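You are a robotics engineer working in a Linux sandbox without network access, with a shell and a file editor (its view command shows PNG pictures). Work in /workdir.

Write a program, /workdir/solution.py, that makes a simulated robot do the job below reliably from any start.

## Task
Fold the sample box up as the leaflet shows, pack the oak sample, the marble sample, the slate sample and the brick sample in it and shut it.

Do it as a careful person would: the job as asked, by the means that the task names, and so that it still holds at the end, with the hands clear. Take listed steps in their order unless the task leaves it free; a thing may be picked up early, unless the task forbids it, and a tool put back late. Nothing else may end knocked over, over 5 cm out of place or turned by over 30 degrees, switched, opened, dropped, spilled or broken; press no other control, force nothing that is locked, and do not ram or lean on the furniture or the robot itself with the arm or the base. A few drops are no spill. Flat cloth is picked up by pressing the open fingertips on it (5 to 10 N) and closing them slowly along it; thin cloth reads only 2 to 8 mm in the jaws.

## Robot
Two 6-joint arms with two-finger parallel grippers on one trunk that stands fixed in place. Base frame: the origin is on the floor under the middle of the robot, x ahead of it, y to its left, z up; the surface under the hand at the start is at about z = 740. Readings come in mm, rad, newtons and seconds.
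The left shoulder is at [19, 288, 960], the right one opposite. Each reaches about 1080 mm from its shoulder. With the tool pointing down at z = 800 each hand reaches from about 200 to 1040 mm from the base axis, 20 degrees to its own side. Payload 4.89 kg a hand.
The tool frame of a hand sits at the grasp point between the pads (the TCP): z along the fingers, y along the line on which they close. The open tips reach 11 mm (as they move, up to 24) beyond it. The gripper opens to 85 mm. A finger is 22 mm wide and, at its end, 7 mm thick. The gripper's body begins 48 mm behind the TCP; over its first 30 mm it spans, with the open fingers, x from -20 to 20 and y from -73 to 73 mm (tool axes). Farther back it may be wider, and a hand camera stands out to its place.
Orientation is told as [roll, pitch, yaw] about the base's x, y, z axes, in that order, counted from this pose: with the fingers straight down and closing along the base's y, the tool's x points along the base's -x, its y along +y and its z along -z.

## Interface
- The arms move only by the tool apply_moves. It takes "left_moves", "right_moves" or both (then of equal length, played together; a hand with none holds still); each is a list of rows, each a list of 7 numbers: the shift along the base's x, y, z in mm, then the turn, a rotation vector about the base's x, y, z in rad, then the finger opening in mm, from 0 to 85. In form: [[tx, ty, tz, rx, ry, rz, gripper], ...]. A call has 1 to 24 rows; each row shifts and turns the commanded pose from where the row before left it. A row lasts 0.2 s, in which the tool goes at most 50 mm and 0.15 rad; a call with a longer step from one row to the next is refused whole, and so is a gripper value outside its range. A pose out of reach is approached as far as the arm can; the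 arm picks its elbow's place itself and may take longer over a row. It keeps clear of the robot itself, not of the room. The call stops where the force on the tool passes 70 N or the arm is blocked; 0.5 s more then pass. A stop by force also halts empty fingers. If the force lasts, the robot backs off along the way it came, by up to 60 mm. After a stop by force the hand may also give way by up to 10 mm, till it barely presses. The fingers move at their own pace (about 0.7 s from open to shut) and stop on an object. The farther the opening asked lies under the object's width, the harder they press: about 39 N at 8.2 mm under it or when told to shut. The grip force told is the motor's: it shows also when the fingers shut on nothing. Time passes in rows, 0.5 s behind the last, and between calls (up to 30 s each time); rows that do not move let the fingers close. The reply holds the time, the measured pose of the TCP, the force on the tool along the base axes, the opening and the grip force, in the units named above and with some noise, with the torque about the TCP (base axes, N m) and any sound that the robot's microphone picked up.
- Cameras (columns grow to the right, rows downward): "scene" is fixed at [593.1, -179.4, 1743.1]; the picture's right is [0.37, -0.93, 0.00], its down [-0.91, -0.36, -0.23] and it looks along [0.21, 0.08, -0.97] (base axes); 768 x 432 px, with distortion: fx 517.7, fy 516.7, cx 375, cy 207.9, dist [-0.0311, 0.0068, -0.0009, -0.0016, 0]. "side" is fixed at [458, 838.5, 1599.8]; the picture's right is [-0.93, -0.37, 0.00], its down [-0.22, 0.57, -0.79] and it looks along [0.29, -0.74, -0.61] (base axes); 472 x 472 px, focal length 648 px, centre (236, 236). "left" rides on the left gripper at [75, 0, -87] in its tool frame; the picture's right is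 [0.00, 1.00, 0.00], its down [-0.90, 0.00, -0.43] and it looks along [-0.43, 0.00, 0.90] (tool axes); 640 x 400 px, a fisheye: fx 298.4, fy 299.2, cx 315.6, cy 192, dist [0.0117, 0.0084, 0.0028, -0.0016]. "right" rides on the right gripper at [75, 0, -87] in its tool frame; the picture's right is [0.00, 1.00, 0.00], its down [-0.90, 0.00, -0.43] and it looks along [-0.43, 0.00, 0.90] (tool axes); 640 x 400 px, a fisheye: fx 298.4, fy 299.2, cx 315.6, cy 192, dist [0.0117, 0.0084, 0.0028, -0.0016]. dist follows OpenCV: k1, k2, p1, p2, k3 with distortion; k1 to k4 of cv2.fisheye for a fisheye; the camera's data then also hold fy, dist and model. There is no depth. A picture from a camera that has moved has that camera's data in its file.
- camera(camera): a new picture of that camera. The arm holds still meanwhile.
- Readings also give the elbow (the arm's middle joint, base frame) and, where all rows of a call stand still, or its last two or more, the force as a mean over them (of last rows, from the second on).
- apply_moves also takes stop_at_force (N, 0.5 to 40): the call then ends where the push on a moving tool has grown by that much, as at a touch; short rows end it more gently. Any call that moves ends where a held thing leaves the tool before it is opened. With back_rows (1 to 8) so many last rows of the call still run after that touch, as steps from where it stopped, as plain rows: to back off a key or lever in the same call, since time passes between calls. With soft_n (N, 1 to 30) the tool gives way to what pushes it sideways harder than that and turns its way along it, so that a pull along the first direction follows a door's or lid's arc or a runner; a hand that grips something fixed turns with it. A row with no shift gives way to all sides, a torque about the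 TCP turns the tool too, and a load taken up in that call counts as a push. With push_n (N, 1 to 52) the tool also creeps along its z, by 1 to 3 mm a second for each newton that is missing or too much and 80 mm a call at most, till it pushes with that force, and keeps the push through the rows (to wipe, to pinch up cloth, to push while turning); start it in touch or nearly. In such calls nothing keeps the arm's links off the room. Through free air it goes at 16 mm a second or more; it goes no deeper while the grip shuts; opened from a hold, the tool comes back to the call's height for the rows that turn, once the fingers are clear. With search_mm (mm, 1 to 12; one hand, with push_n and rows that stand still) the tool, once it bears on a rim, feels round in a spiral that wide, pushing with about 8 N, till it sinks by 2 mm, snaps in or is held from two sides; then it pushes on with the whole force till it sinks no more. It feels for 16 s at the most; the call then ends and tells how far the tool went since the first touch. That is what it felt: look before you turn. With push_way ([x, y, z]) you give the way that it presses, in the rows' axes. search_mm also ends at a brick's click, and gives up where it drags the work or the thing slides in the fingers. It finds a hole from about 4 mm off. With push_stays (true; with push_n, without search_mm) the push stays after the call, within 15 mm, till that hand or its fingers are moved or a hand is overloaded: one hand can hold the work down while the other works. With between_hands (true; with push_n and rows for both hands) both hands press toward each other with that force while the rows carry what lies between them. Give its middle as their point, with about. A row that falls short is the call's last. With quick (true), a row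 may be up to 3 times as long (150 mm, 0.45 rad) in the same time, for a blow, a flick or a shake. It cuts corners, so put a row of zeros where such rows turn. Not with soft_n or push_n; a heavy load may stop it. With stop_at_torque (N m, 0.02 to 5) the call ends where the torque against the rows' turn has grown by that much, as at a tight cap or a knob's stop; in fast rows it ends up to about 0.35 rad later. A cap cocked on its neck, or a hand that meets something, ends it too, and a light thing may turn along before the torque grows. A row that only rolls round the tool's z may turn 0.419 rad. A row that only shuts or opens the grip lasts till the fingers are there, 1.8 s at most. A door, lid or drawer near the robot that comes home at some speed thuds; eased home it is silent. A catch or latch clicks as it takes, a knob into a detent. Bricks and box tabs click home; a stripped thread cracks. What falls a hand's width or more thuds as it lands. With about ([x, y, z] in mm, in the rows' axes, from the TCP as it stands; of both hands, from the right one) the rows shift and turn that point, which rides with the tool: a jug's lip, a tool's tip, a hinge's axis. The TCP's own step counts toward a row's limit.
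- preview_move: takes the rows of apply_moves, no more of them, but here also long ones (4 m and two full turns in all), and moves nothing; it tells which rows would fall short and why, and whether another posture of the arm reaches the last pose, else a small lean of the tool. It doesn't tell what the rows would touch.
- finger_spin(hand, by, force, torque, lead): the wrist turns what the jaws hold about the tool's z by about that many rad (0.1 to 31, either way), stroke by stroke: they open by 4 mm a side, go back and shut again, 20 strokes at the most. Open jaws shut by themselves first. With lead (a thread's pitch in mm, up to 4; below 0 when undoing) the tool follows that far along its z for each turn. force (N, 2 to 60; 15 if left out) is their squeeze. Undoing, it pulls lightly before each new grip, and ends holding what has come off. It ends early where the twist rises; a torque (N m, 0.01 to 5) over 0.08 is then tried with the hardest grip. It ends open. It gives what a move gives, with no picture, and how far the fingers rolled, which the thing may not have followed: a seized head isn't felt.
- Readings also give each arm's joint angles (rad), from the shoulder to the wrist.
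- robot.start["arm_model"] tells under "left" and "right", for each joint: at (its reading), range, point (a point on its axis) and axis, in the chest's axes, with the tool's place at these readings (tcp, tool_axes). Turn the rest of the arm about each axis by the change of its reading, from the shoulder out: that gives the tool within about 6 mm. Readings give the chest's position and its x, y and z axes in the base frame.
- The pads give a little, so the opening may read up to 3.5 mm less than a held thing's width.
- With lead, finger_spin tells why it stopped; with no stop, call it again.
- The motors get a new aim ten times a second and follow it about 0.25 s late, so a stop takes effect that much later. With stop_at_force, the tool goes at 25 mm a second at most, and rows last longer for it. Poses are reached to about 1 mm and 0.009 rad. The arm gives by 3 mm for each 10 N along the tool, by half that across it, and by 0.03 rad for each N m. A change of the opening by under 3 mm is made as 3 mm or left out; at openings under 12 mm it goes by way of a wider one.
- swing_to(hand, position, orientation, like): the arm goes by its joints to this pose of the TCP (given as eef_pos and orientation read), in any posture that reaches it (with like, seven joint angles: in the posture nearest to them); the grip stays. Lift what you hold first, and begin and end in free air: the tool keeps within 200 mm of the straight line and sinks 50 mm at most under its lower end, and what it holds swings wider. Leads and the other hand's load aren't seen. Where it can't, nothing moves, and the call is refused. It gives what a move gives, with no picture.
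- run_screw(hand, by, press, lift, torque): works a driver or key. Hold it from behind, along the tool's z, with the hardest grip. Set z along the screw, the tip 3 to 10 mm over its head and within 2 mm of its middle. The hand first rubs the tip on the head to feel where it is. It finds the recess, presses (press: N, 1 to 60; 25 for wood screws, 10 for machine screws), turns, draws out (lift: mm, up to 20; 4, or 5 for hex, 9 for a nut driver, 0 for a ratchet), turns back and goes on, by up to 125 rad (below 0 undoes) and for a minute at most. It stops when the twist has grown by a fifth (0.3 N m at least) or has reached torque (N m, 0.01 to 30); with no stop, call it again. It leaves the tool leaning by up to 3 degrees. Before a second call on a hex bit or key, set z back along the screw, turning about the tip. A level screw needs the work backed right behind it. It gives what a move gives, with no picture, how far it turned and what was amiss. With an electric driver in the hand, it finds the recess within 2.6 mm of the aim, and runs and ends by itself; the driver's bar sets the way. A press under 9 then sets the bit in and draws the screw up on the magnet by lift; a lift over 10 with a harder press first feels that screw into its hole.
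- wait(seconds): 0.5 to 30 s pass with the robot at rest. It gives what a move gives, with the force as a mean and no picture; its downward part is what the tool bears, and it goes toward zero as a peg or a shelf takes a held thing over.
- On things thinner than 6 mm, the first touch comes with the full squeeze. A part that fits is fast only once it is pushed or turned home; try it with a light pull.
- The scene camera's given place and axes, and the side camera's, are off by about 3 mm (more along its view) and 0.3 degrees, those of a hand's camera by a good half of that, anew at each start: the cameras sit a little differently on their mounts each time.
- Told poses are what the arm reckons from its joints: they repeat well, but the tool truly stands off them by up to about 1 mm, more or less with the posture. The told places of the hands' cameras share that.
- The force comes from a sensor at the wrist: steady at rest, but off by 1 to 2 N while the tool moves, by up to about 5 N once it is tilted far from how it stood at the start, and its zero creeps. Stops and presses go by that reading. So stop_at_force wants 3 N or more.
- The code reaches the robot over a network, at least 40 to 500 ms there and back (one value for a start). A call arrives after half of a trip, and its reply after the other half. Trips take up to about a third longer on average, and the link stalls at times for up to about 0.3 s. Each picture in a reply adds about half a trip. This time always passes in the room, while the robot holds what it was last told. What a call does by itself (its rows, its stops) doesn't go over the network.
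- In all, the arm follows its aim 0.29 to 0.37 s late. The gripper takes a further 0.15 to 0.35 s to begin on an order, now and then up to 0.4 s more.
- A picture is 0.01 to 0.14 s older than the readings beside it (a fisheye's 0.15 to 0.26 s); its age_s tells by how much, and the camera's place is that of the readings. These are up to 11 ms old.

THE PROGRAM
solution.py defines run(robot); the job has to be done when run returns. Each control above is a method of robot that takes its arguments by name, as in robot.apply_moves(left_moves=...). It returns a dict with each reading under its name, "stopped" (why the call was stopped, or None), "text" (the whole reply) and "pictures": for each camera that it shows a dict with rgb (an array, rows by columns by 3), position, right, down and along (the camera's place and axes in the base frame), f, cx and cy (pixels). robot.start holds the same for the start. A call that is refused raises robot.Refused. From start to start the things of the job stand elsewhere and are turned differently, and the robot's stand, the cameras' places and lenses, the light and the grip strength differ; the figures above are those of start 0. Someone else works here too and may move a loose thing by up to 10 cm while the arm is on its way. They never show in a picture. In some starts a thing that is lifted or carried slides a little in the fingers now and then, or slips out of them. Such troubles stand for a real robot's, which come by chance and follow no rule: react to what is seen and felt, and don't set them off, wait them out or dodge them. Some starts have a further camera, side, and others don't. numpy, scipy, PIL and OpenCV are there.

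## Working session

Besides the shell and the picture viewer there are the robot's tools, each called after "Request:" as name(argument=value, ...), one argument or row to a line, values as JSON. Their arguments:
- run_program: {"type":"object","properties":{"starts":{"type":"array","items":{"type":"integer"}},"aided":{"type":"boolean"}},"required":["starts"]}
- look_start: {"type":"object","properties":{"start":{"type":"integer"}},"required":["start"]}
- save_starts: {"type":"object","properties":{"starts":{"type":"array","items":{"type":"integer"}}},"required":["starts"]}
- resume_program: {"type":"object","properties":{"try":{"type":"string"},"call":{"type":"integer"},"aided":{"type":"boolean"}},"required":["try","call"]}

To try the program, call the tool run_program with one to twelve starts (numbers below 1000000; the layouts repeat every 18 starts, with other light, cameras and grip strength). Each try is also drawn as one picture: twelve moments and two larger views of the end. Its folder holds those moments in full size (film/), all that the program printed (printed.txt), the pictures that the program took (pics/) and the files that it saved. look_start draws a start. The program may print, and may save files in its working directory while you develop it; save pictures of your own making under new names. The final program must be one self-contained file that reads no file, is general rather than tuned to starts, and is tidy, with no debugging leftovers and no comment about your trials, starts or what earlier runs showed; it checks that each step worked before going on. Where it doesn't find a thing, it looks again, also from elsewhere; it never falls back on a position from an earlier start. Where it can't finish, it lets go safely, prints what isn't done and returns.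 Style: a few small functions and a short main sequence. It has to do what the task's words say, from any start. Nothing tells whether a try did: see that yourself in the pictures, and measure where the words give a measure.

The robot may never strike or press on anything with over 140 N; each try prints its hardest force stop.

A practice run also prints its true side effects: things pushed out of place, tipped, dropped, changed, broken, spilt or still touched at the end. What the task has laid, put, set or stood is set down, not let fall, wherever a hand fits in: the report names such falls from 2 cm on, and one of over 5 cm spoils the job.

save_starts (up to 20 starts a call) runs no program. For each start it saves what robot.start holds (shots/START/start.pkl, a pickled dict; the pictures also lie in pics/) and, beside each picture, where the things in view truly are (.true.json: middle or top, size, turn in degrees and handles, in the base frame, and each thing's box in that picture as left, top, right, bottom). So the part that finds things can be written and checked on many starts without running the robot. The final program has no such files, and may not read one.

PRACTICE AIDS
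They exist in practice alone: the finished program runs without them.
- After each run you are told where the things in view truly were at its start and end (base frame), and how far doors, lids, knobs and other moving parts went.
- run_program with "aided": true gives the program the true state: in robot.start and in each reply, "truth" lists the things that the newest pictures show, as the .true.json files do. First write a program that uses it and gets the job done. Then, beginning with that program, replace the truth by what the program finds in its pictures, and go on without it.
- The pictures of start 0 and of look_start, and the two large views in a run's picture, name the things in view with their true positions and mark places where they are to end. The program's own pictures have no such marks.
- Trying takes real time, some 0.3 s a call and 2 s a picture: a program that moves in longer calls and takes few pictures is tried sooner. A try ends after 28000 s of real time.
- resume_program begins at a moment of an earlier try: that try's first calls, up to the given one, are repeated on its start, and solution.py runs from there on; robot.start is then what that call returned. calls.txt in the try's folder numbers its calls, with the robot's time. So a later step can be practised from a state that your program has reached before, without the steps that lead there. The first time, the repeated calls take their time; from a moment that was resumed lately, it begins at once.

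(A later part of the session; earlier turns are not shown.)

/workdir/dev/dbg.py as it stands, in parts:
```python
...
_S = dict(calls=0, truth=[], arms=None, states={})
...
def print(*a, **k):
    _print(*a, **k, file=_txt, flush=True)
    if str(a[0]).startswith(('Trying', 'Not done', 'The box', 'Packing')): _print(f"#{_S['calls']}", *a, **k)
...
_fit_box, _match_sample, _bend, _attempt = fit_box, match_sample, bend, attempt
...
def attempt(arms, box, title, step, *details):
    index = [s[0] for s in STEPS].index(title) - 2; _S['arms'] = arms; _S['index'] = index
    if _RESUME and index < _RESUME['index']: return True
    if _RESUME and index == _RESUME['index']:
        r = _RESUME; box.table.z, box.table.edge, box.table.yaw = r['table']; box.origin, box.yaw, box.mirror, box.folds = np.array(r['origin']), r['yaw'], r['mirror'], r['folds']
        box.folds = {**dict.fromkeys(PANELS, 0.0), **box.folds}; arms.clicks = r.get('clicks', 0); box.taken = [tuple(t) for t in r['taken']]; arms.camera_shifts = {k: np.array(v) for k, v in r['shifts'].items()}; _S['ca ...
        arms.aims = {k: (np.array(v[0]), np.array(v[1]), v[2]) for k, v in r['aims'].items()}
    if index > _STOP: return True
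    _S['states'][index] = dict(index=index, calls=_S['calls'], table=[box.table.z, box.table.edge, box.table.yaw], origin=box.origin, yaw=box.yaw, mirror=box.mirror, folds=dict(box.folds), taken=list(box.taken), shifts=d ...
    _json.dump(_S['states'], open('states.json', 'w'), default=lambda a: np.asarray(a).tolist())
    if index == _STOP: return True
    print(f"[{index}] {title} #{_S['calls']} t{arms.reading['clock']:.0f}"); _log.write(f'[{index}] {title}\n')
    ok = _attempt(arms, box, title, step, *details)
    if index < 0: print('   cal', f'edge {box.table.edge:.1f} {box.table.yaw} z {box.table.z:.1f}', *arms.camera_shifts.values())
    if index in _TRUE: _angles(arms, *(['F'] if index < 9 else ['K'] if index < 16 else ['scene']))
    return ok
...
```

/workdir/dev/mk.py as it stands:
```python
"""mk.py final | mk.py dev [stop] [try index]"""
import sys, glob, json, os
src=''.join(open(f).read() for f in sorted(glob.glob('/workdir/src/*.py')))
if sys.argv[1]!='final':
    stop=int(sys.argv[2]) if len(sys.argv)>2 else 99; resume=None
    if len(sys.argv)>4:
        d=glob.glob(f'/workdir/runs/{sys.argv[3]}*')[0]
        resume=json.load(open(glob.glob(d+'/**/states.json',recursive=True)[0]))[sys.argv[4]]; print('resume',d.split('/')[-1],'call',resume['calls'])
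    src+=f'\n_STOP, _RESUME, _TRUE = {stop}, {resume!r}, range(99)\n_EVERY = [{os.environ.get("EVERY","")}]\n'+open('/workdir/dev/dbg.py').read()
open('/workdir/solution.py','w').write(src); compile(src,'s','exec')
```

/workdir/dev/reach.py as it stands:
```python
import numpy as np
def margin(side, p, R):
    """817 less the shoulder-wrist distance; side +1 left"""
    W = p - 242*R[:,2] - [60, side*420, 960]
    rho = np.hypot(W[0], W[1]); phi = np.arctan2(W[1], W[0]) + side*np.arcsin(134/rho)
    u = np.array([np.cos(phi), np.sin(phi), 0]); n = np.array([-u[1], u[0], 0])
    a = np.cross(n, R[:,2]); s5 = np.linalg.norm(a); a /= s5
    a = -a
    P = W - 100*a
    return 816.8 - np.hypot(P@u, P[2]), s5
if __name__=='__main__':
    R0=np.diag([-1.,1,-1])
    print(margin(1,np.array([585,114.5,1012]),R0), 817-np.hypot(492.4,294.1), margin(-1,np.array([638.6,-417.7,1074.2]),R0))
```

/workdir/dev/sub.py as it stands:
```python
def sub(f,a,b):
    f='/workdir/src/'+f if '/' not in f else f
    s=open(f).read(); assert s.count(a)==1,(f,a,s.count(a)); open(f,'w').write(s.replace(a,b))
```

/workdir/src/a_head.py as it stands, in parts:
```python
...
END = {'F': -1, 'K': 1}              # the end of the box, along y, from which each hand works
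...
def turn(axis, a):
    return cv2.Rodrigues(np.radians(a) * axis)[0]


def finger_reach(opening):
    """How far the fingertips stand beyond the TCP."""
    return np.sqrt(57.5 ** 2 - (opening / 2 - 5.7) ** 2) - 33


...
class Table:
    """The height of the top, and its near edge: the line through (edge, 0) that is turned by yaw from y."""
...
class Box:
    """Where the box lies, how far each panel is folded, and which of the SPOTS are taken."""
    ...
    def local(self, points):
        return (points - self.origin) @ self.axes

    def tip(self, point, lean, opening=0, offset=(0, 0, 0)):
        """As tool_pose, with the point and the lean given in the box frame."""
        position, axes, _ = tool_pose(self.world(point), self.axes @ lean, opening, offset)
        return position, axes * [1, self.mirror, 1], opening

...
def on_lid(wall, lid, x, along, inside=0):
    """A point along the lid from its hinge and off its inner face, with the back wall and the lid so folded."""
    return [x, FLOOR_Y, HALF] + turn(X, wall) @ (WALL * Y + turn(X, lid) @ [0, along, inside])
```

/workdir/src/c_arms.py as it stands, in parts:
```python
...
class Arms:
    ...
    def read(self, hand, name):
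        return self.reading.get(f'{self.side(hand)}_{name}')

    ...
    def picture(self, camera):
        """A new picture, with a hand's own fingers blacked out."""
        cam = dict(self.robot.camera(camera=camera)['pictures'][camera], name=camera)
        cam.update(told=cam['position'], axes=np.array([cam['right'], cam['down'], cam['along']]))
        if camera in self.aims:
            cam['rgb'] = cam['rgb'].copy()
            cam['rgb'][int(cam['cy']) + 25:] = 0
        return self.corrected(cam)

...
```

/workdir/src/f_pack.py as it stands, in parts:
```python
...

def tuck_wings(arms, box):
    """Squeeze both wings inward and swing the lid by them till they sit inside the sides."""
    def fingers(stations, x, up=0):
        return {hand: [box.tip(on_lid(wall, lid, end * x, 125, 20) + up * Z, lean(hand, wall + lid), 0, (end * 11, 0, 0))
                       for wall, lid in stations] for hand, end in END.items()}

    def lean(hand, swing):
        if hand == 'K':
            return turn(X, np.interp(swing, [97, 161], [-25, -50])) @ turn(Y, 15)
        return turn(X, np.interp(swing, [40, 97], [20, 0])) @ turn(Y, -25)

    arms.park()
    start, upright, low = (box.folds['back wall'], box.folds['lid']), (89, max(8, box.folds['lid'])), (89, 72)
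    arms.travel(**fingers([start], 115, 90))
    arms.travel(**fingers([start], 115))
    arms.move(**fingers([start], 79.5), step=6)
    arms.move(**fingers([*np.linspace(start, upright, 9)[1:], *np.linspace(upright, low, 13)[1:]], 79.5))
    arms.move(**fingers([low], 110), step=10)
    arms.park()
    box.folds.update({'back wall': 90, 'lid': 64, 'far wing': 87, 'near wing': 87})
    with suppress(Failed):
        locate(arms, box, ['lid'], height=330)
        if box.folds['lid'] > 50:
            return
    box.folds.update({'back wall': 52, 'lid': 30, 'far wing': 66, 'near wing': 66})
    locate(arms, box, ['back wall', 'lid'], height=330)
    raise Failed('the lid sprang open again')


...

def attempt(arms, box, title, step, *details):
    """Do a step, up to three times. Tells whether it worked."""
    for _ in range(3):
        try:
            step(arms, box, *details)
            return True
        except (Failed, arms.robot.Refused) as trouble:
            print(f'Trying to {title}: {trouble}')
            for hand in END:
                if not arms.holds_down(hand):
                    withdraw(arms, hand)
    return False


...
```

```bash
cd /workdir && grep "fit#" runs/044_start29/log.txt | tail -2 | cut -c1-120; ls runs/044_start19/pics | sed -n '/^2[4-9][0-9]/p' | grep png | head -20 | tr '\n' ' '; echo; sed -n 225,234p runs/044_start19/calls.txt | tr '\n' ';'; for s in 27 20; do sed -n '/\[21\]/,$p' runs/044_start$s/moves.txt | sed 's/apply_moves//' | cut -c1-150 | head -10; done
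```

```text
   fit#77 q0.90 [687.2 -74.1  -1.1]  err [-0.2  0.3 -0.1] far s86
   fit#85 q0.90 [690.5 -73.9   0. ]  err [-0.1  0.1 -0.1]
250_left.png 251_left.png 259_left.png 260_left.png 264_scene.png 266_scene.png 268_left.png 270_left.png 274_scene.png 276_scene.png 278_left.png 280_left.png 284_scene.png 286_scene.png 288_left.png 290_left.png 294_scene.png 296_scene.png 298_left.png 
225 495.9 s camera;226 497.5 s apply_moves;227 497.6 s camera;228 504.6 s apply_moves;229 504.6 s camera;230 507.2 s apply_moves;231 507.3 s camera;232 509.6 s apply_moves;233 510.7 s apply_moves;234 515.1 s apply_moves;[21] tuck the wings in
307 652.9  |F [ -0.5 -88.6 192. ] F[-0.1 -0.3 -0.3] g0.0 |K [ 89.7 230.  263.6] F[ 0.1 -0.1  0.3] g0.0 
308 657.0  |F [-262.7 -352.9  269.7] F[0.2 0.3 0. ] g0.0 |K [-259.9  506.4  270.8] F[ 0.2 -0.2  0.3] g0.0 
309 661.6  |F [-123.4  202.9  209.5] F[ 0.1 -1.   0.8] g0.0 |K [125.3 200.  212.4] F[ 0.5 -0.2  0.4] g0.0 
310 663.0  |F [-125.5  203.   119.9] F[ 0.1 -0.9  0.4] g0.0 |K [124.4 200.1 122.6] F[ 0.9 -0.5  0.1] g0.0 
311 664.9  |F [-91.1 203.7 120.2] F[-4.7  0.4  0.6] g0.0 |K [ 91.3 200.8 122.6] F[ 5.  -1.2  2.8] g0.0 
312 669.6  |F [-89.8 -32.9  57.9] F[0.2 0.1 0.8] g0.0 |K [ 90.3 -34.7  60.5] F[ 2.1 -1.5  0.9] g0.0 
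313 671.1  |F [-120.1  -33.4   58.1] F[ 0.8 -0.6  0.2] g0.0 |K [120.  -34.6  60.6] F[ 0.8 -1.5  0. ] g0.0 
314 672.7  |F [-120.5  -33.   208.5] F[ 0.7 -0.4 -0.3] g0.0 |K [120.4 -34.5  60.5] F[ 1.  -0.7  1. ] g0.0 
315 674.2  |F [-120.2  -32.8  208.2] F[ 0.6 -0.5 -0.3] g0.0 |K [121.  -34.4 215.1] F[ 1.6 -0.7  0.5] g0.0 
[21] tuck the wings in
303 644.9  |F [ -0.  -88.6 192.4] F[ 0.4 -0.4 -0.5] g0.0 |K [ 87.4 230.2 263.2] F[-0.4  0.  -0.4] g0.0 
304 649.1  |F [-219.2 -349.2  270.2] F[ 0.4 -0.3 -0.6] g0.0 |K [-208.   511.5  270.6] F[-0.2  0.6 -0.4] g0.0 
305 652.6  |F [-125.4  203.2  209.1] F[-0.5  1.4  1.1] g0.0 |K [125.4 202.  211.9] F[0.5 0.1 0. ] g0.0 
306 654.0  |F [-125.2  203.1  119.5] F[-0.4  1.4  1. ] g0.0 |K [125.9 201.1 121.9] F[-0.1 -0.6  0.5] g0.0 
307 655.9  |F [-90.1 203.8 119.4] F[-4.2  1.8  2.9] g0.0 |K [ 91.4 200.8 122.6] F[ 4.4  0.8 -0.6] g0.0 
308 660.6  |F [-89.9 -33.1  56.6] F[0.1 0.4 0.4] g0.0 |K [ 90.7 -34.7  60.4] F[1.6 0.3 0.4] g0.0 
309 662.2  |F [-119.8  -32.8   56.8] F[0.3 0.1 0.3] g0.0 |K [120.4 -35.   60.3] F[ 0.4  0.5 -0.9] g0.0 
310 663.7  |F [-120.3  -33.1  206.7] F[ 0.1  0.5 -0.3] g0.0 |K [120.5 -34.8  60.5] F[ 1.6  0.1 -0.5] g0.0 
311 665.2  |F [-120.4  -33.   206.7] F[0.  0.2 0.1] g0.0 |K [121.  -34.5 214.6] F[ 0.7 -0.2 -1.1] g0.0 
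```

```bash
cd /workdir && python3 - <<'EOF'
import cv2, numpy as np
a=[cv2.imread(f'runs/044_start19/pics/{n}_left.png') for n in (268,270)]
import glob
fs=sorted(glob.glob('runs/044_start26/pics/3[3-6]*_right.png')); print(fs[:8])
b=[cv2.imread(f) for f in fs[:2]]
im=np.vstack([np.hstack(a),np.hstack(b)])
for y in (217,617): cv2.line(im,(0,y),(1280,y),(0,0,255),1)
cv2.imwrite('v/a.png',im)
EOF
EVERY=21 python3 dev/mk.py dev 22 044_start27 21
```

```text
['runs/044_start26/pics/339_right.png', 'runs/044_start26/pics/341_right.png', 'runs/044_start26/pics/349_right.png', 'runs/044_start26/pics/351_right.png', 'runs/044_start26/pics/359_right.png', 'runs/044_start26/pics/361_right.png', 'runs/044_start26/pics/369_right.png']
resume 044_start27 call 306
```

View /workdir/v/a.png

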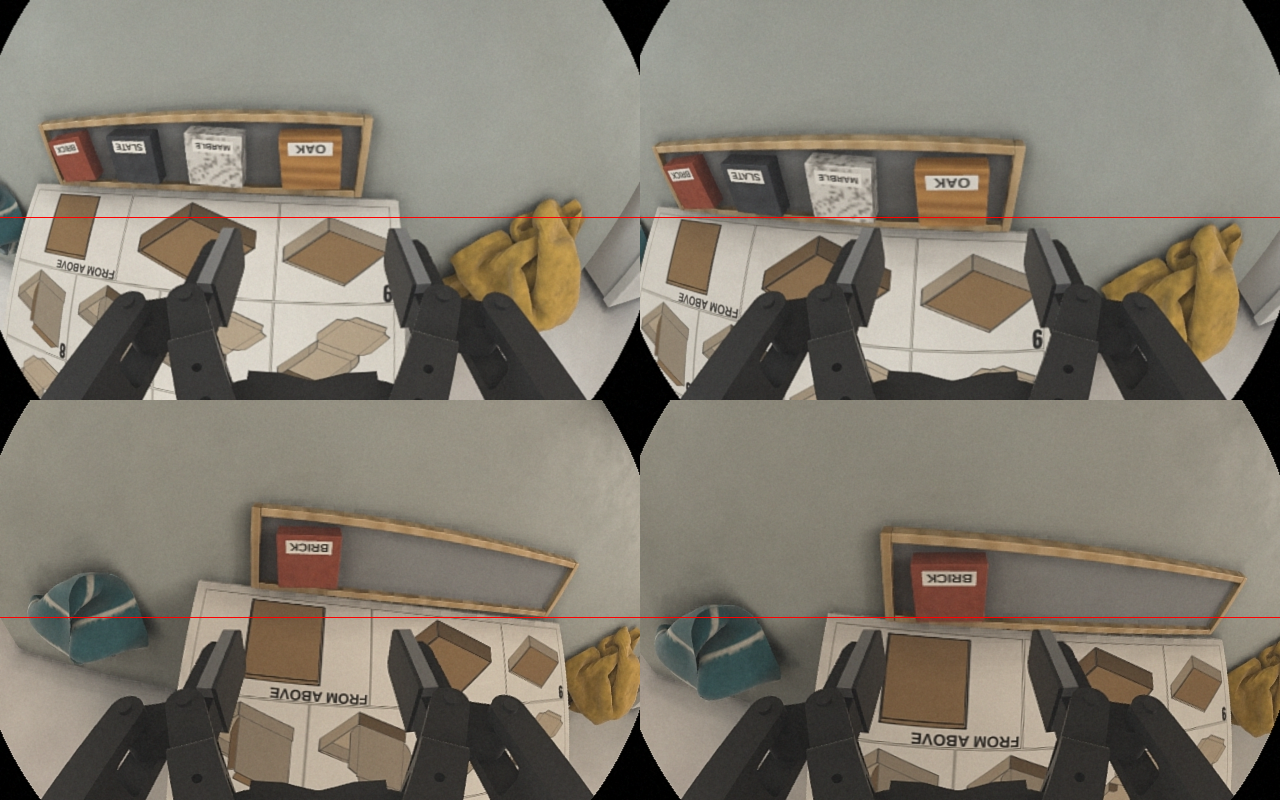

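```bash
cd /workdir && for s in 19 27 29 20 26 30; do echo == $s; sed -n '/\[-1\]/,/\[1\]/p' runs/044_start$s/log.txt | grep -E " z7|cal|push|true|Trying" | cut -c1-150; done
```

```text
== 19
[-1] calibrate the cameras #7 t14
   fit#30 q0.97 [654.9 -75.2  -0.3] z739.2 err [ 1.2  0.5 -0.1]
   fit#34 q0.97 [654.7 -73.9  -0.5] z743.5 err [ 1.1  2.1 -0.3]
   fit#40 q0.97 [652.6 -76.   -0.4] z741.5 err [-1.   0.3 -0.2]
   cal edge 600.0 0.0 z 740.3 [1.4 0.3 1.4] [ 0.5 -1.1 -1.5] [-0.5 -3.4  1. ]
   push 7.7
     true [640.6 -76.   -0.8] Rs49
== 27
[-1] calibrate the cameras #7 t13
   fit#21 q0.97 [714.3 -74.1  -0.1] z740.5 err [-0.1  1.5 -0.4]
   fit#25 q0.98 [711.6 -73.5   0. ] z737.3 err [-2.8  2.1 -0.2]
   fit#31 q0.96 [714.6 -78.7   0.3] z735.8 err [ 0.2 -3.2 -0. ]
   cal edge 648.0 0.0 z 739.5 [ 2.2 -1.  -4.1] [-2.4 -2.1  0.3] [-0.2  8.  -3.4]
   push 7.5
     true [690.2 -76.   -0.6] Rs53
== 29
[-1] calibrate the cameras #7 t14
   fit#29 q0.97 [706.4 -75.7  -1. ] z739.8 err [-3.9  0.1 -0.3]
   fit#33 q0.97 [712.8 -74.6  -0.8] z743.3 err [ 2.5  1.2 -0.1]
   fit#39 q0.97 [709.  -77.1  -0.6] z741.9 err [-1.3 -1.4  0. ]
   cal edge 650.0 0.0 z 739.8 [1.8 0.8 2.5] [0.4 3.9 1.2] [ 2.8  1.9 -0.4]
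   push 7.9
     true [686.6 -74.4  -1. ] Rs45
== 20
[-1] calibrate the cameras #7 t13
   fit#21 q0.97 [655.6 -77.1   0. ] z738.8 err [-0.6  0.1 -0. ]
   fit#25 q0.97 [655.6 -75.5  -0.1] z737.4 err [-0.5  1.8 -0.1]
   fit#31 q0.97 [657.6 -79.2   0. ] z736.6 err [ 1.4 -1.9  0. ]
   cal edge 600.0 0.0 z 739.6 [ 1.6 -0.5 -3.3] [-0.4  0.7 -0.6] [ 1.9 -0.8  0.3]
   push 7.7
     true [640.6 -77.6  -0.3] Rs48
== 26
[-1] calibrate the cameras #7 t15
   fit#29 q0.96 [652.6 -77.2  -1.3] z735.7 err [ 0.3 -1.7 -0.3]
   fit#33 q0.97 [652.  -73.2  -1.2] z744.8 err [-0.2  2.4 -0. ]
   fit#39 q0.97 [651.7 -74.   -1.1] z744.0 err [-0.7  1.6 -0. ]
   cal edge 600.0 0.0 z 739.7 [ 0.5 -1.3  4.1] [ 3.7  0.3 -4.1] [ 4.4 -8.1  2. ]
   push 8.1
     true [640.6 -76.4  -0.3] Rs52
== 30
[-1] calibrate the cameras #7 t16
   fit#21 q0.97 [703.7 -74.3  -1. ] z740.6 err [-0.8 -0.  -0.3]
   fit#25 q0.97 [707.3 -74.8  -1. ] z738.9 err [ 2.8 -0.5 -0.2]
   fit#31 q0.97 [701.5 -77.   -1.1] z738.0 err [-2.9 -2.8 -0.3]
   cal edge 650.0 0.0 z 739.7 [ 1.9  3.  -0.8] [-0.8  0.1  1. ] [ 3.4 -2.6  1.1]
   push 7.8
     true [690.2 -76.   -0.6] Rfe1 Rs51
```

Request:
resume_program(
  try="044_start27",
  call=306,
  aided=true,
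)

```text
start 27: the program ran to its end; ended at 820 s after 163 calls; force stops 0; side effects: none; picture: runs/045_start27/film.png
truly, at the start (base frame, mm): sample box middle [784.0, -67.0, 741.0], turned 24.0 degrees; oak sample middle [1008.0, 133.0, 753.0], turned -87.0 degrees; sample box inside top [783.0, -65.0, 743.0], turned 24.0 degrees; marble sample middle [1008.0, 54.0, 753.0], turned -94.0 degrees; slate sample middle [1008.0, -25.0, 753.0], turned -92.0 degrees; brick sample middle [1008.0, -104.0, 753.0], turned -85.0 degrees; sample box lid flap middle [655.0, 224.0, 741.0], turned to 0.0 degrees (shut 90.0, open 0.0); sample box left front ear middle [733.0, -213.0, 741.0], turned to 0.0 degrees (shut 90.0, open 0.0); sample box left lid wing middle [606.0, 95.0, 741.0], turned to 0.0 degrees (shut 90.0, open 0.0); sample box lid middle [696.0, 132.0, 741.0], turned to -0.0 degrees (shut 90.0, open 0.0); sample box inner wall middle [848.0, -210.0, 741.0], turned to 0.0 degrees (shut 90.0, open 0.0); sample box wall top middle [839.0, -190.0, 741.0], turned to -0.0 degrees (shut 90.0, open 0.0); sample box front wall middle [829.0, -169.0, 741.0], turned to -0.0 degrees (shut 90.0, open 0.0); sample box left side middle [687.0, -110.0, 741.0], turned to 0.0 degrees (shut 90.0, open 0.0); sample box right lid wing middle [783.0, 173.0, 741.0], turned to 0.0 degrees (shut 90.0, open 0.0); sample box back wall middle [739.0, 35.0, 741.0], turned to -0.0 degrees (shut 90.0, open 0.0)
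truly, at the end (base frame, mm): sample box middle [690.0, -77.0, 741.0], turned 3.0 degrees; oak sample middle [721.0, -107.0, 751.0], turned -88.0 degrees; sample box inside top [690.0, -75.0, 743.0], turned 3.0 degrees; marble sample middle [658.0, -43.0, 751.0], turned -88.0 degrees; slate sample middle [661.0, -109.0, 751.0], turned -88.0 degrees; brick sample middle [722.0, -40.0, 751.0], turned -88.0 degrees; sample box right side middle [776.0, -72.0, 761.0], turned to 89.0 degrees (shut 90.0, open 0.0); sample box wall top middle [694.0, -165.0, 781.0], turned to 89.6 degrees (shut 90.0, open 0.0); sample box right front ear middle [756.0, -162.0, 761.0], turned to 89.5 degrees (shut 90.0, open 0.0); sample box inner wall middle [694.0, -161.0, 761.0], turned to 89.4 degrees (shut 90.0, open 0.0); sample box front wall middle [694.0, -168.0, 761.0], turned to 89.2 degrees (shut 90.0, open 0.0); sample box right back ear middle [750.0, 17.0, 761.0], turned to 84.3 degrees (shut 90.0, open 0.0); sample box left front ear middle [631.0, -168.0, 761.0], turned to 89.5 degrees (shut 90.0, open 0.0); sample box right lid wing middle [769.0, 112.0, 830.0], turned to 66.2 degrees (shut 90.0, open 0.0); sample box left side middle [603.0, -81.0, 761.0], turned to 89.0 degrees (shut 90.0, open 0.0); sample box back wall middle [685.0, 31.0, 753.0], turned to 35.0 degrees (shut 90.0, open 0.0)
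truly, parts that move: sample box lid flap turns from 90 (shut) to 0 (open) degrees: 0 at the start, -0.1 to 111.4 on the way, 64 at the end; sample box left front ear turns from 90 (shut) to 0 (open) degrees: 0 at the start, -38.4 to 150.9 on the way, 89.5 at the end; sample box left lid wing turns from 90 (shut) to 0 (open) degrees: 0 at the start, -0.1 to 114 on the way, 65.6 at the end; sample box lid turns from 90 (shut) to 0 (open) degrees: -0 at the start, -2.6 to 9.6 on the way, 3.4 at the end; sample box inner wall turns from 90 (shut) to 0 (open) degrees: 0 at the start, 0 to 109 on the way, 89.4 at the end; sample box wall top turns from 90 (shut) to 0 (open) degrees: -0 at the start, -0 to 97.7 on the way, 89.6 at the end; sample box front wall turns from 90 (shut) to 0 (open) degrees: -0 at the start, -0 to 92.3 on the way, 89.2 at the end; sample box left side turns from 90 (shut) to 0 (open) degrees: 0 at the start, 0 to 148.8 on the way, 89 at the end
#362 Trying to tuck the wings in: the lid sprang open again
#415 Trying to tuck the wings in: the lid sprang open again
#468 Trying to tuck the wings in: the lid sprang open again
#469 Not done: tuck the wings in; tuck the flap in; push the box onto the table
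```

```bash
cd /workdir && sed 's/apply_moves//' runs/045_start27/moves.txt | cut -c1-140 | sed -n 6,20p; sed -n 320,332p runs/045_start27/calls.txt | tr '\n' ';'; ls runs/045_start27/pics | grep scene.png | tail -32 | head -12 | tr '\n' ' '; ls runs/045_start27/film; for s in 20 26 30; do sed -n '/\[21\]/,$p' runs/044_start$s/moves.txt | sed 's/apply_moves//' | cut -c1-150 | grep -E "F \[ ?-9[0-9]|F \[ ?-8[0-9]" | head -4; done;  sed -n '/\[21\]/,$p' runs/041_start14/moves.txt | sed 's/apply_moves//' | cut -c1-150 | sed -n 4,7p
```

```text
313 661.4  |F [-126.1  202.9  209.4] F[-0.2 -0.9  0.5] g0.0 |K [124.7 199.1 213.5] F[ 0.7 -0.9  0.6] g0.0 
        bw41 Lwg66 flap64 Rwg66
316 662.9  |F [-124.5  203.2  120.8] F[-0.1 -1.   0.4] g0.0 |K [125.8 201.1 121.1] F[ 0.9 -0.7  0.4] g0.0 
        bw41 Lwg66 flap64 Rwg66
319 665.1  |F [-90.  203.2 120.7] F[-4.4 -0.5  1.2] g0.0 |K [ 91.8 201.6 121.7] F[ 5.4 -0.9 -0.6] g0.0 
        bw40 Lwg99 flap64 Rwg97
322 670.0  |F [-89.  -33.4  58.3] F[ 0.4 -0.1  0.3] g0.0 |K [ 91.3 -34.   59.5] F[ 1.7 -1.2  0.6] g0.0 
        bw34 fw89 in89 Lfe90 Rfe90 top90
325 671.8  |F [-119.4  -32.9   57.7] F[ 0.8 -0.2 -0.4] g0.0 |K [120.8 -33.5  59.1] F[ 0.4 -0.4  0.3] g0.0 
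        bw34 fw89 in89 Lfe90 Rfe90 top90
328 673.5  |F [-119.1  -33.1  208.5] F[ 0.4 -0.8  0. ] g0.0 |K [120.8 -33.5  59.2] F[ 1.1 -1.   1. ] g0.0 
        bw34 fw89 in89 Lfe90 Rfe90 Rwg66 top90
331 675.4  |F [-119.3  -33.1  208.6] F[ 0.6 -0.5  0.3] g0.0 |K [121.7 -33.4 214. ] F[ 1.9 -1.2  0.4] g0.0 
        fw89 in89 Lfe90 Rfe90 Rwg66 top90
334 679.8  |F [-263.4 -354.   271. ] F[0.1 0.1 0.3] g0.0 |K [-261.8  506.8  270.2] F[ 0.3 -0.7 -0.1] g0.0 
320 665.2 s camera;321 665.3 s camera;322 670.0 s apply_moves;323 670.1 s camera;324 670.2 s camera;325 671.8 s apply_moves;326 671.9 s camera;327 672.0 s camera;328 673.5 s apply_moves;329 673.6 s camera;330 673.8 s camera;331 675.4 s apply_moves;332 675.5 s camera;421_scene.png 424_scene.png 427_scene.png 430_scene.png 433_scene.png 436_scene.png 439_scene.png 443_scene.png 444_scene.png 447_scene.png 451_scene.png 454_scene.png 00_0s.png
01_183s.png
02_456s.png
03_676s.png
04_718s.png
05_735s.png
06_756s.png
07_772s.png
08_786s.png
09_807s.png
10_815s.png
11_820s.png
307 655.9  |F [-90.1 203.8 119.4] F[-4.2  1.8  2.9] g0.0 |K [ 91.4 200.8 122.6] F[ 4.4  0.8 -0.6] g0.0 
308 660.6  |F [-89.9 -33.1  56.6] F[0.1 0.4 0.4] g0.0 |K [ 90.7 -34.7  60.4] F[1.6 0.3 0.4] g0.0 
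328 707.4  |F [-90.5 175.  133.5] F[-4.3  1.9  1.4] g0.0 |K [ 90.  173.4 136.4] F[ 4.  -2.  -0.7] g0.0 
329 712.1  |F [-89.7 -33.1  57.4] F[0.4 0.1 0.9] g0.0 |K [ 89.1 -33.2  60.9] F[ 1.4 -0.7  0.1] g0.0 
357 857.0  |F [-90.8 205.9 118.8] F[-5.1 -2.   0.6] g0.0 |K [ 92.2 202.8 121. ] F[ 3.9 -0.4 -0.6] g0.0 
358 862.0  |F [-89.6 -31.9  58. ] F[-0.5 -0.4  0.8] g0.0 |K [ 90.8 -33.3  60.8] F[-0.8 -0.3 -1.1] g0.0 
378 913.5  |F [-90.5 169.5 141.5] F[-5.9 -0.9  0.8] g0.0 |K [ 91.2 167.9 143.7] F[ 4.  -0.7 -0.8] g0.0 
379 918.4  |F [-90.5 -32.3  57.7] F[-3.3 -0.9  1.1] g0.0 |K [ 90.3 -33.7  60.9] F[ 2.7 -1.  -0.3] g0.0 
307 779.4  |F [-91.1 202.4 120.6] F[-3.4  1.7  0. ] g0.0 |K [ 91.7 199.6 123. ] F[ 4.8  1.9 -0.1] g0.0 
308 784.6  |F [-89.1 -33.1  57.2] F[ 1.8 -0.1 -1.1] g0.0 |K [ 90.8 -34.3  60.6] F[2.3 3.3 1.6] g0.0 
328 839.1  |F [-91.8 169.3 139.3] F[-6.3  1.4  0.6] g0.0 |K [ 91.9 166.2 141.1] F[7.5 0.4 0.1] g0.0 
329 844.2  |F [-90.2 -31.4  57.8] F[-1.8  1.2  0.9] g0.0 |K [ 90.9 -33.6  61. ] F[5.1 1.2 0.7] g0.0 
310 691.1  |F [-125.5  205.9  117.6] F[ 0.5  1.2 -0.1] g0.0 |K [125.6 203.6 119.8] F[0.1 0.6 0.4] g0.0 
311 693.1  |F [-91.3 205.9 117.1] F[-4.5  3.   0.5] g0.0 |K [ 91.  203.7 120. ] F[ 4.6 -1.2 -0.3] g0.0 
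312 697.8  |F [-90.8 -33.1  57. ] F[-1.9  1.6  0.9] g0.0 |K [ 90.8 -33.8  60.9] F[ 2.7 -0.6 -0.1] g0.0 
313 699.3  |F [-120.1  -33.4   56.5] F[0.4 0.7 0.6] g0.0 |K [120.4 -33.7  60.5] F[-0.1 -0.3 -0.4] g0.0 
```

```bash
cd /workdir && ls runs/045_start27/pics | grep png | awk -F_ '$1>360 && $1<395' | tr '\n' ' '; python3 - <<'EOF'
import cv2, numpy as np, glob
ims=[cv2.resize(cv2.imread(f),None,fx=1,fy=1) for f in sorted(glob.glob('runs/045_start27/film/*.png'))]
print([i.shape for i in ims][:2])
EOF
```

```text
361_right.png 362_scene.png 364_right.png 365_scene.png 367_right.png 368_scene.png 370_right.png 371_scene.png 373_right.png 374_scene.png 376_right.png 377_scene.png 379_left.png 380_scene.png 382_right.png 383_scene.png 385_right.png 386_scene.png 387_right.png 389_right.png 390_scene.png 391_scene.png 393_right.png 394_scene.png [(400, 640, 3), (400, 640, 3)]
```

View /workdir/runs/045_start27/film.png

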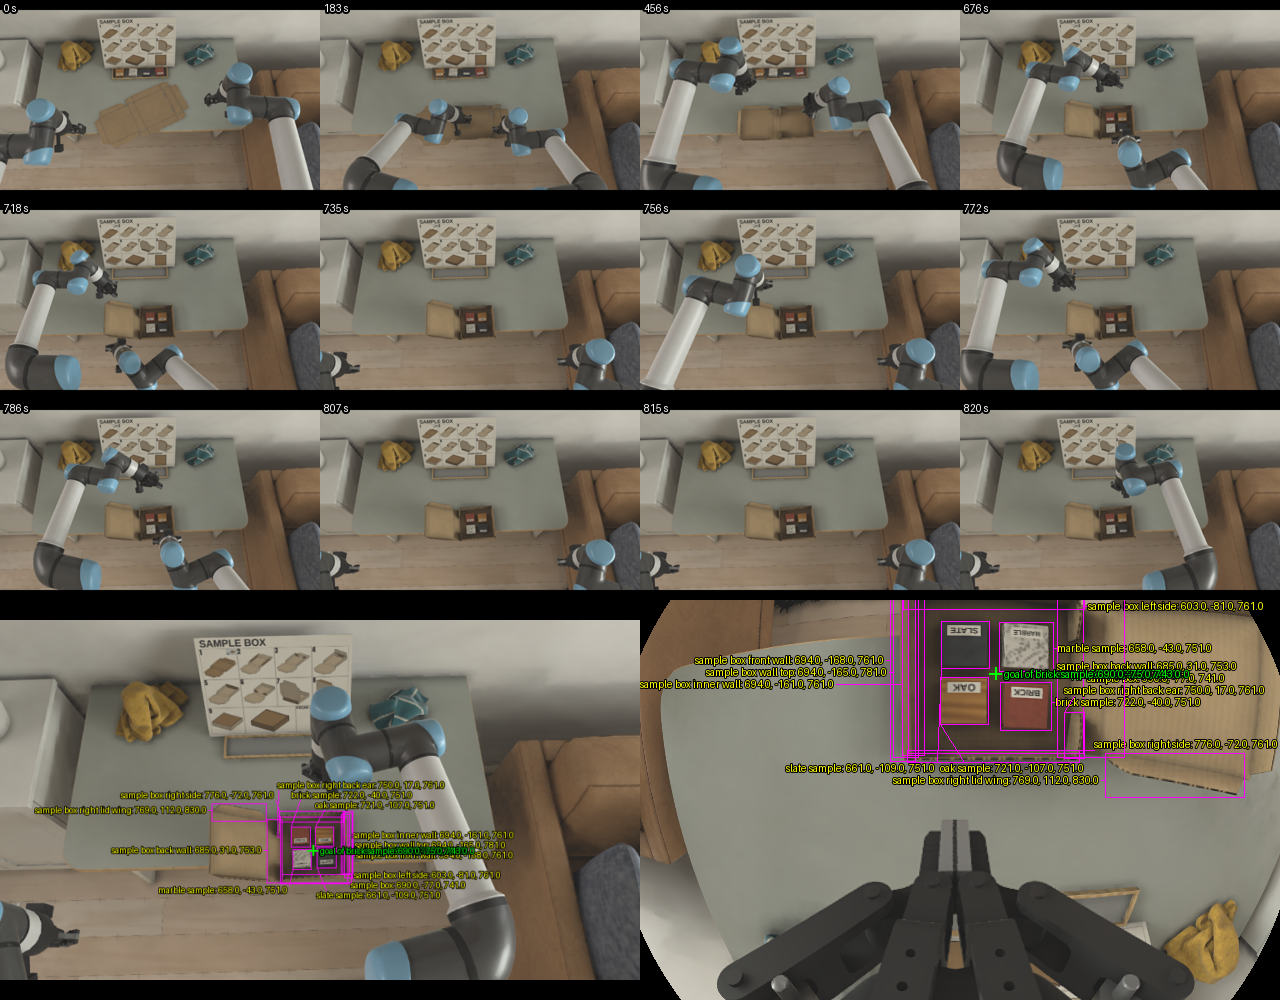

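```bash
cd /workdir && python3 - <<'EOF'
import sys; sys.path.insert(0,'dev')
from sub import sub
s=open('src/f_pack.py').read()
a=s.index('def tuck_wings'); b=s.index("    arms.park()\n    box.folds.update({'back wall': 90, 'lid': 64")
s=s[:a]+'''def tuck_wings(arms, box):
    """Squeeze both wings inward and swing the lid by them till they sit inside the sides.

    As the lid comes upright, F turns its second finger in behind it: friction alone would not carry it on."""
    def finger(hand, wall, lid, x, up):
        point, swing = on_lid(wall, lid, END[hand] * x, 125, 13) + up * Z, wall + lid
        if hand == 'K':
            return box.tip(point, turn(X, np.interp(swing, [97, 161], [-25, -50])) @ turn(Y, 15), 0, (11, 7, 0))
        tilt, spin = np.interp(swing, [40, 85, 161], [20, 0, 10]), np.interp(swing, [55, 85], [15, -35])
        return box.tip(point, turn(X, tilt) @ turn(Y, -25) @ turn(Z, spin), 26, (-11, -13 - 7 * (spin > 0), 0))

    def fingers(stations, x, up=0):
        return {hand: [finger(hand, *station, x, up) for station in stations] for hand in END}

    arms.park()
    start, upright, low = (box.folds['back wall'], box.folds['lid']), (89, max(8, box.folds['lid'])), (89, 72)
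    arms.travel(**fingers([start], 115, 90))
    arms.travel(**fingers([start], 115))
    arms.move(**fingers([start], 81.5), step=6)
    arms.move(**fingers(np.linspace(start, upright, 13)[1:], 81.5))
    arms.move(**fingers(np.linspace(upright, low, 13)[1:], 80))
    arms.move(**fingers([low], 115), step=10)
'''+s[b:]
open('src/f_pack.py','w').write(s)
sub('c_arms.py','''"""A new picture, with a hand's own fingers blacked out."""''','''"""A new picture, with a hand's own fingers blacked out if they are shut."""''')
sub('c_arms.py','''        if camera in self.aims:
''','''        if camera in self.aims and self.aims[camera][2] == 0:
''')
EOF
cat > /tmp/g.py <<'EOF'
import sys, glob; sys.path.insert(0,'dev')
from reach import margin
exec(''.join(open(f).read() for f in sorted(glob.glob('src/*.py'))))
np.set_printoptions(precision=1,suppress=True,linewidth=200)
class A:
    def park(s): pass
    def travel(s,**o): s.move(**o)
    def move(s,step=0,**o):
        for f,k in zip(o['F'],o['K']): L.append((f,k))
L=[]
box=Box(Table()); box.table.edge=650; box.origin=box.table.point(46,-78); box.folds['back wall']=41
locate=lambda *a,**k:None
tuck_wings(A(),box)
st=[(41,0)]*3+[*np.linspace((41,0),(89,8),13)[1:],*np.linspace((89,8),(89,72),13)[1:],(89,72)]
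for (f,k),(w,l) in list(zip(L,st))[2::2]:
    o=on_lid(w,l,0,0); R=turn(X,w+l)
    def loc(p,off): return (box.local(p[0]+p[1]@(np.array(off)+finger_reach(p[2])*Z))-o)@R
    print(f'{w+l:4.0f}','A',loc(f,(-11,-13,0)),loc(f,(-11,-20,0))[[0,2]],'B',loc(f,(-11,13,0))[[0,2]],loc(f,(-11,13,-25))[[0,2]],loc(f,(11,13,0))[[0,2]],'K',loc(k,(11,-7,0))[[0,2]],round(margin(-1,*f[:2])[0]),round(margin(1,*k[:2])[0]))
EOF
python3 /tmp/g.py
```

```text
  41 A [-83.1 131.    9.8] [-81.5  13. ] B [-89.2  -2. ] [-99.8  19.1] [-108.5   -8.3] K [81.5 25.8] 264 88
  50 A [-83.1 130.1   8.5] [-81.5  13. ] B [-89.2  -8.2] [-99.8  10.4] [-108.5  -12.3] K [81.5 26.5] 265 80
  60 A [-82.3 129.3   7.6] [-81.5  13. ] B [-85.3 -12.6] [-95.8   2.4] [-105.   -16.7] K [81.5 26.9] 264 71
  69 A [-81.5 125.   13. ] [-82.4  18.9] B [-78.1  -8.9] [-88.7   1.7] [-97.8 -16.1] K [81.5 27. ] 267 63
  78 A [-81.5 125.   13. ] [-84.1  18.9] B [-72.   -8.9] [-82.5  -3.2] [-90.2 -19.6] K [81.5 26.6] 268 54
  88 A [-81.5 125.   13. ] [-85.1  18.6] B [-68.  -8.] [-78.5  -6.9] [-84.3 -20.9] K [81.5 25.9] 275 46
  97 A [-81.5 125.   13. ] [-85.1  18.9] B [-68.   -8.8] [-78.5 -10.9] [-84.3 -20.6] K [81.5 24.9] 297 38
 108 A [-80. 125.  13.] [-83.6  19. ] B [-66.5  -9.2] [-77.  -14.9] [-82.8 -19.5] K [80.  22.6] 316 41
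 118 A [-80. 125.  13.] [-83.6  18.9] B [-66.5  -9. ] [-77.  -18.2] [-82.8 -17.5] K [80.  19.6] 336 44
 129 A [-80. 125.  13.] [-83.6  18.7] B [-66.5  -8.3] [-77.  -20.7] [-82.8 -14.7] K [80.  16.3] 354 48
 140 A [-80. 125.  13.] [-83.6  18.4] B [-66.5  -7. ] [-77.  -22.3] [-82.8 -11.1] K [80.  12.7] 371 53
 150 A [-80. 125.  13.] [-83.6  17.9] B [-66.5  -5.1] [-77.  -22.9] [-82.8  -7. ] K [80.   9.1] 384 57
 161 A [-80. 125.  13.] [-83.6  17.3] B [-66.5  -2.8] [-77.  -22.7] [-82.8  -2.3] K [80.   5.8] 394 62
```

```bash
cd /workdir && python3 - <<'EOF'
import sys; sys.path.insert(0,'dev')
from sub import sub
sub('f_pack.py','[15, -35])','[12, -35])')
sub('f_pack.py','(-11, -13 - 7 * (spin > 0), 0)','(-11, -13, 0)')
s=open('dev/dbg.py').read()
s=s.replace("def attempt(arms, box, title, step, *details):","def attempt(arms, box, title, step, *details):\n    if _ONCE and _S.get('failed'): return False")
s=s.replace("    ok = _attempt(arms, box, title, step, *details)\n","""    if _ONCE:
        try: step(arms, box, *details); ok = True
        except (Failed, arms.robot.Refused) as e: print('Trying', title, e); ok = False
    else: ok = _attempt(arms, box, title, step, *details)
""")
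open('dev/dbg.py','w').write(s)
s=open('dev/mk.py').read()
s=s.replace("""\\n_EVERY = [""","""\\n_ONCE = {bool(os.environ.get("ONCE"))}\\n_EVERY = [""")
open('dev/mk.py','w').write(s)
EOF
ONCE=1 EVERY=21 python3 dev/mk.py dev 23 044_start27 21
```

```text
resume 044_start27 call 306
```

Request:
resume_program(
  try="044_start27",
  call=306,
  aided=true,
)

```text
start 27: the program ran to its end; ended at 716 s after 53 calls; force stops 0; side effects: none; picture: runs/046_start27/film.png
truly, at the start (base frame, mm): sample box middle [784.0, -67.0, 741.0], turned 24.0 degrees; oak sample middle [1008.0, 133.0, 753.0], turned -87.0 degrees; sample box inside top [783.0, -65.0, 743.0], turned 24.0 degrees; marble sample middle [1008.0, 54.0, 753.0], turned -94.0 degrees; slate sample middle [1008.0, -25.0, 753.0], turned -92.0 degrees; brick sample middle [1008.0, -104.0, 753.0], turned -85.0 degrees; sample box lid flap middle [655.0, 224.0, 741.0], turned to 0.0 degrees (shut 90.0, open 0.0); sample box left front ear middle [733.0, -213.0, 741.0], turned to 0.0 degrees (shut 90.0, open 0.0); sample box left lid wing middle [606.0, 95.0, 741.0], turned to 0.0 degrees (shut 90.0, open 0.0); sample box lid middle [696.0, 132.0, 741.0], turned to -0.0 degrees (shut 90.0, open 0.0); sample box inner wall middle [848.0, -210.0, 741.0], turned to 0.0 degrees (shut 90.0, open 0.0); sample box wall top middle [839.0, -190.0, 741.0], turned to -0.0 degrees (shut 90.0, open 0.0); sample box front wall middle [829.0, -169.0, 741.0], turned to -0.0 degrees (shut 90.0, open 0.0); sample box left side middle [687.0, -110.0, 741.0], turned to 0.0 degrees (shut 90.0, open 0.0); sample box right lid wing middle [783.0, 173.0, 741.0], turned to 0.0 degrees (shut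 90.0, open 0.0); sample box back wall middle [739.0, 35.0, 741.0], turned to -0.0 degrees (shut 90.0, open 0.0)
truly, at the end (base frame, mm): sample box middle [695.0, -76.0, 741.0], turned 3.0 degrees; oak sample middle [726.0, -106.0, 751.0], turned -87.0 degrees; sample box inside top [695.0, -75.0, 743.0], turned 3.0 degrees; marble sample middle [663.0, -43.0, 751.0], turned -88.0 degrees; slate sample middle [666.0, -109.0, 751.0], turned -88.0 degrees; brick sample middle [727.0, -40.0, 751.0], turned -88.0 degrees; sample box lid middle [695.0, -72.0, 780.0], turned to 89.7 degrees (shut 90.0, open 0.0); sample box wall top middle [700.0, -165.0, 781.0], turned to 89.6 degrees (shut 90.0, open 0.0); sample box lid flap middle [700.0, -158.0, 765.0], turned to 90.4 degrees (shut 90.0, open 0.0); sample box inner wall middle [700.0, -161.0, 761.0], turned to 89.4 degrees (shut 90.0, open 0.0); sample box front wall middle [700.0, -168.0, 761.0], turned to 89.2 degrees (shut 90.0, open 0.0); sample box left lid wing middle [612.0, -79.0, 766.0], turned to 86.9 degrees (shut 90.0, open 0.0); sample box right lid wing middle [778.0, -70.0, 766.0], turned to 86.9 degrees (shut 90.0, open 0.0); sample box left side middle [609.0, -81.0, 761.0], turned to 89.0 degrees (shut 90.0, open 0.0); sample box left front ear middle [637.0, -168.0, 761.0], turned to 89.5 degrees (shut 90.0, open 0.0); sample box right side middle [782.0, -72.0, 761.0], turned to 89.0 degrees (shut 90.0, open 0.0)
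truly, parts that move: sample box lid flap turns from 90 (shut) to 0 (open) degrees: 0 at the start, 0 to 98.5 on the way, 90.4 at the end; sample box left front ear turns from 90 (shut) to 0 (open) degrees: 0 at the start, 0 to 89.5 on the way, 89.5 at the end; sample box left lid wing turns from 90 (shut) to 0 (open) degrees: 0 at the start, 0 to 92.5 on the way, 86.9 at the end; sample box lid turns from 90 (shut) to 0 (open) degrees: -0 at the start, -0.1 to 89.7 on the way, 89.7 at the end; sample box inner wall turns from 90 (shut) to 0 (open) degrees: 0 at the start, 0 to 89.4 on the way, 89.4 at the end; sample box wall top turns from 90 (shut) to 0 (open) degrees: -0 at the start, -0 to 89.6 on the way, 89.6 at the end; sample box front wall turns from 90 (shut) to 0 (open) degrees: -0 at the start, -0 to 90.6 on the way, 89.2 at the end; sample box left side turns from 90 (shut) to 0 (open) degrees: 0 at the start, 0 to 89 on the way, 89 at the end
#359 The box is folded, packed and shut.
```

```bash
cd /workdir && d=$(ls -d runs/046*); sed 's/apply_moves//' $d/moves.txt | cut -c1-170 | sed -n 8,19p;  sed -n '/\[22\]/,$p' $d/moves.txt | sed 's/apply_moves//' | cut -c1-170 | head -8; cat $d/log.txt | cut -c1-200
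```

```text
316 663.1  |F [-126.6  217.9  117.6] F[-0.1 -0.7  0.7] g26.0 |K [125.2 198.2 120. ] F[ 0.8 -0.6  0.6] g0.0 
        bw41 Lwg66 flap64 Rwg66
319 665.2  |F [-95.3 218.4 117.1] F[-4.9  0.1  1.4] g25.6 |K [ 92.6 198.2 119.9] F[ 5.7 -1.7  0.7] g0.0 
        bw40 Lwg92 flap64 Rwg95
322 668.5  |F [-83.3  81.5 162.4] F[-3.1  0.7 -0.5] g26.0 |K [ 92.3  57.  163.4] F[ 5.3 -0.3  0. ] g0.0 
        bw89 Lwg87 lid6 flap64 Rwg100 top90
325 671.9  |F [-82.8 -14.   72.2] F[-4.4 -1.1  4.1] g27.2 |K [ 90.  -36.6  72. ] F[ 4.4 -2.2  0. ] g0.0 
        fw89 in89 Lwg90 lid68 flap64 Rwg105 top90
328 673.8  |F [-116.1  -13.8   70.5] F[ 0.7 -0.5  0. ] g26.0 |K [124.1 -37.4  72.4] F[ 1.3 -1.   0.7] g0.0 
        in89 Lwg86 lid63 flap64 Rwg86 top90
331 675.6  |F [-115.8  -13.9  208.5] F[ 0.4 -0.5 -0.1] g26.0 |K [124.2 -37.3  72.1] F[ 1.6 -1.3  0.6] g0.0 
        bw90 fw89 in89 Lwg86 lid63 flap64 Rwg86 top90
[22] tuck the flap in
345 690.6  |F [  0.6 -60.6 125.6] F[-0.5 -0.4  0.7] g35.9 |K [ -0.3 106.   23.7] F[-0.3  1.9 -0.1] g0.0 
346 693.1  |F [ -0.5 -85.2  74.1] F[-0.2  0.4  1.8] g35.9 |K [ -0.2 105.7  24.2] F[-0.4  0.7 -0.3] g0.0 
347 695.1  |F [  0.8 -61.5  68.3] F[-0.4 -3.9  2.1] g36.5 |K [ -0.2 106.1  24.2] F[-0.1  3.  -0.4] g0.0 
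348 697.7  |F [  0.4 -62.9  51.7] F[ 0.8 -6.8  3.2] g36.9 |K [ -0.3 106.4  24.1] F[-0.8  4.5 -0.1] g0.0 
349 699.3  |F [  0.3 -88.5  54. ] F[-0.1 -0.3  0.5] g35.9 |K [ -0.3 104.9  24.3] F[0.1 0.8 0. ] g0.0 
350 701.0  |F [  0.1 -89.9  36.4] F[-0.4 -0.3  2.5] g35.9 |K [ -0.3 104.9  24.3] F[ 0.   0.2 -0.3] g0.0 
351 702.3  |F [ -0.3 -99.5 115.4] F[-0.2 -0.1  0.4] g35.9 |K [ -0.4 135.   61. ] F[-0.8 -1.2 -0.6] g0.0 
[21] tuck the wings in #306 t651
   fit#343 q0.99 [692.1 -76.    3.4]  err [-3.  -1.4  0.5] lid63
     true [695.1 -74.6   2.8] bw90 in89 Lwg86 Ls89 lid63 flap64 Rbe90 Rwg86 Rs89 top90
[22] tuck the flap in #344 t686
   fit#356 q0.99 [691.8 -77.2   3.2]  err [-3.3 -0.8  0.1]
   fit#358 q0.91 [691.8 -77.2   3.2]  err [-3.5 -0.8  0.2] lid90
     true [695.3 -76.4   3. ] fw89 in89 Lfe90 Lwg87 Ls89 lid90 flap90 Rwg87 Rs89 top90
The box is folded, packed and shut.
```

```bash
cd /workdir && for s in 19 27 29 20 26 30; do echo "== $s"; python3 - $s <<'EOF'
import re,sys
out=[];step=None
for l in open(f'/workdir/runs/044_start{sys.argv[1]}/log.txt'):
    m=re.match(r'\[(-?\d+)\]',l)
    if m: step=int(m.group(1))
    for m in re.finditer(r'fit#\d+ q(\S+) \[[^\]]*\]\s+(z\S+)?\s*err \[([^\]]*)\]',l):
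        if float(m.group(1))>0.75 and step in (0,1,2,8,11,15,16,20,22): out.append(f"{step}:"+','.join(m.group(3).split()[:2]))
print(' '.join(out))
EOF
done; grep -n "cal \|z7" runs/044_start27/log.txt | cut -c1-150; sed -n 1,12p runs/044_start27/moves.txt | cut -c1-100 >/dev/null; ls runs/044_start27/pics | grep png | head -24 | tr '\n' ' '
```

```text
== 19
0:-0.2,1.8 0:-0.7,1.7 0:-0.6,1.6 1:0.4,0.7 2:0.1,0.8 2:-0.4,1.2 8:-0.9,1.2 11:-1.2,1. 15:-1.2,0.6 16:-0.5,1.9 16:-0.4,1.9 16:-0.6,1.7 16:-0.5,1.8 16:-0.7,1.7 16:-0.5,1.9 16:-0.5,1.9 16:-0.6,1.8 16:-0.5,1.9 16:-0.5,2. 16:-0.5,1.5 16:-0.6,2. 16:-0.5,2. 16:-0.6,1.8 16:-0.8,1.8
== 27
0:-1.7,-0.9 0:-2.6,-0.8 0:-2.9,-0.8 1:-2.6,-0.9 2:-3.1,-1. 2:-2.7,-1. 8:-2.9,-0.6 11:-3.,-0.4 15:-3.3,-0.4 16:-2.8,-0.3 16:-2.8,-0.5 20:-3.5,-0.4
== 29
0:0.1,0.4 0:-0.,0.7 0:-0.2,0.3 1:0.6,0.3 2:-0.2,0.3 2:-0.1,0.1
== 20
0:-0.,-0.3 0:-0.3,-0.3 0:-0.4,-0.2 1:0.,-0.1 2:-0.5,-0.5 2:-0.4,-0.3 8:-0.8,-0.3 11:-1.8,-0.5 15:-0.8,-0.7 16:-0.9,-0.8 16:-0.8,-0.7 20:-0.7,-0.6
== 26
0:-0.5,2.2 0:-0.5,2.4 0:-0.7,1.9 1:-0.7,1. 2:-0.6,1.2 2:-0.5,1.6 8:-1.,1.2 11:-0.9,1.4 15:-0.8,0.6 16:-0.4,1.7 16:-0.5,1.6 20:-1.8,1.8 22:-1.6,1.1 22:-1.4,1.2
== 30
0:0.1,-0.8 0:-0.1,-1. 0:-0.1,-1. 1:0.4,-1.2 2:-0.2,-1.3 2:-0.,-0.9 8:-0.9,-1. 11:-1.4,-1. 15:-1.7,-1. 16:-1.5,-1.5 16:-1.4,-1.4 20:-1.5,-1.6 22:-0.8,-0.6 22:-0.7,-0.5
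3:   fit q0.47   cal edge 656.0 0.0 z 739.5
9:   fit#21 q0.97 [714.3 -74.1  -0.1] z740.5 err [-0.1  1.5 -0.4]
10:   fit#25 q0.98 [711.6 -73.5   0. ] z737.3 err [-2.8  2.1 -0.2]
11:   fit#31 q0.96 [714.6 -78.7   0.3] z735.8 err [ 0.2 -3.2 -0. ]
12:   cal edge 648.0 0.0 z 739.5 [ 2.2 -1.  -4.1] [-2.4 -2.1  0.3] [-0.2  8.  -3.4]
000_left.png 000_right.png 000_scene.png 000_side.png 002_scene.png 004_scene.png 012_scene.png 023_scene.png 024_scene.png 026_left.png 032_right.png 040_right.png 044_scene.png 055_scene.png 057_right.png 075_right.png 077_right.png 086_right.png 089_right.png 099_right.png 100_right.png 109_right.png 117_right.png 126_right.png 
```

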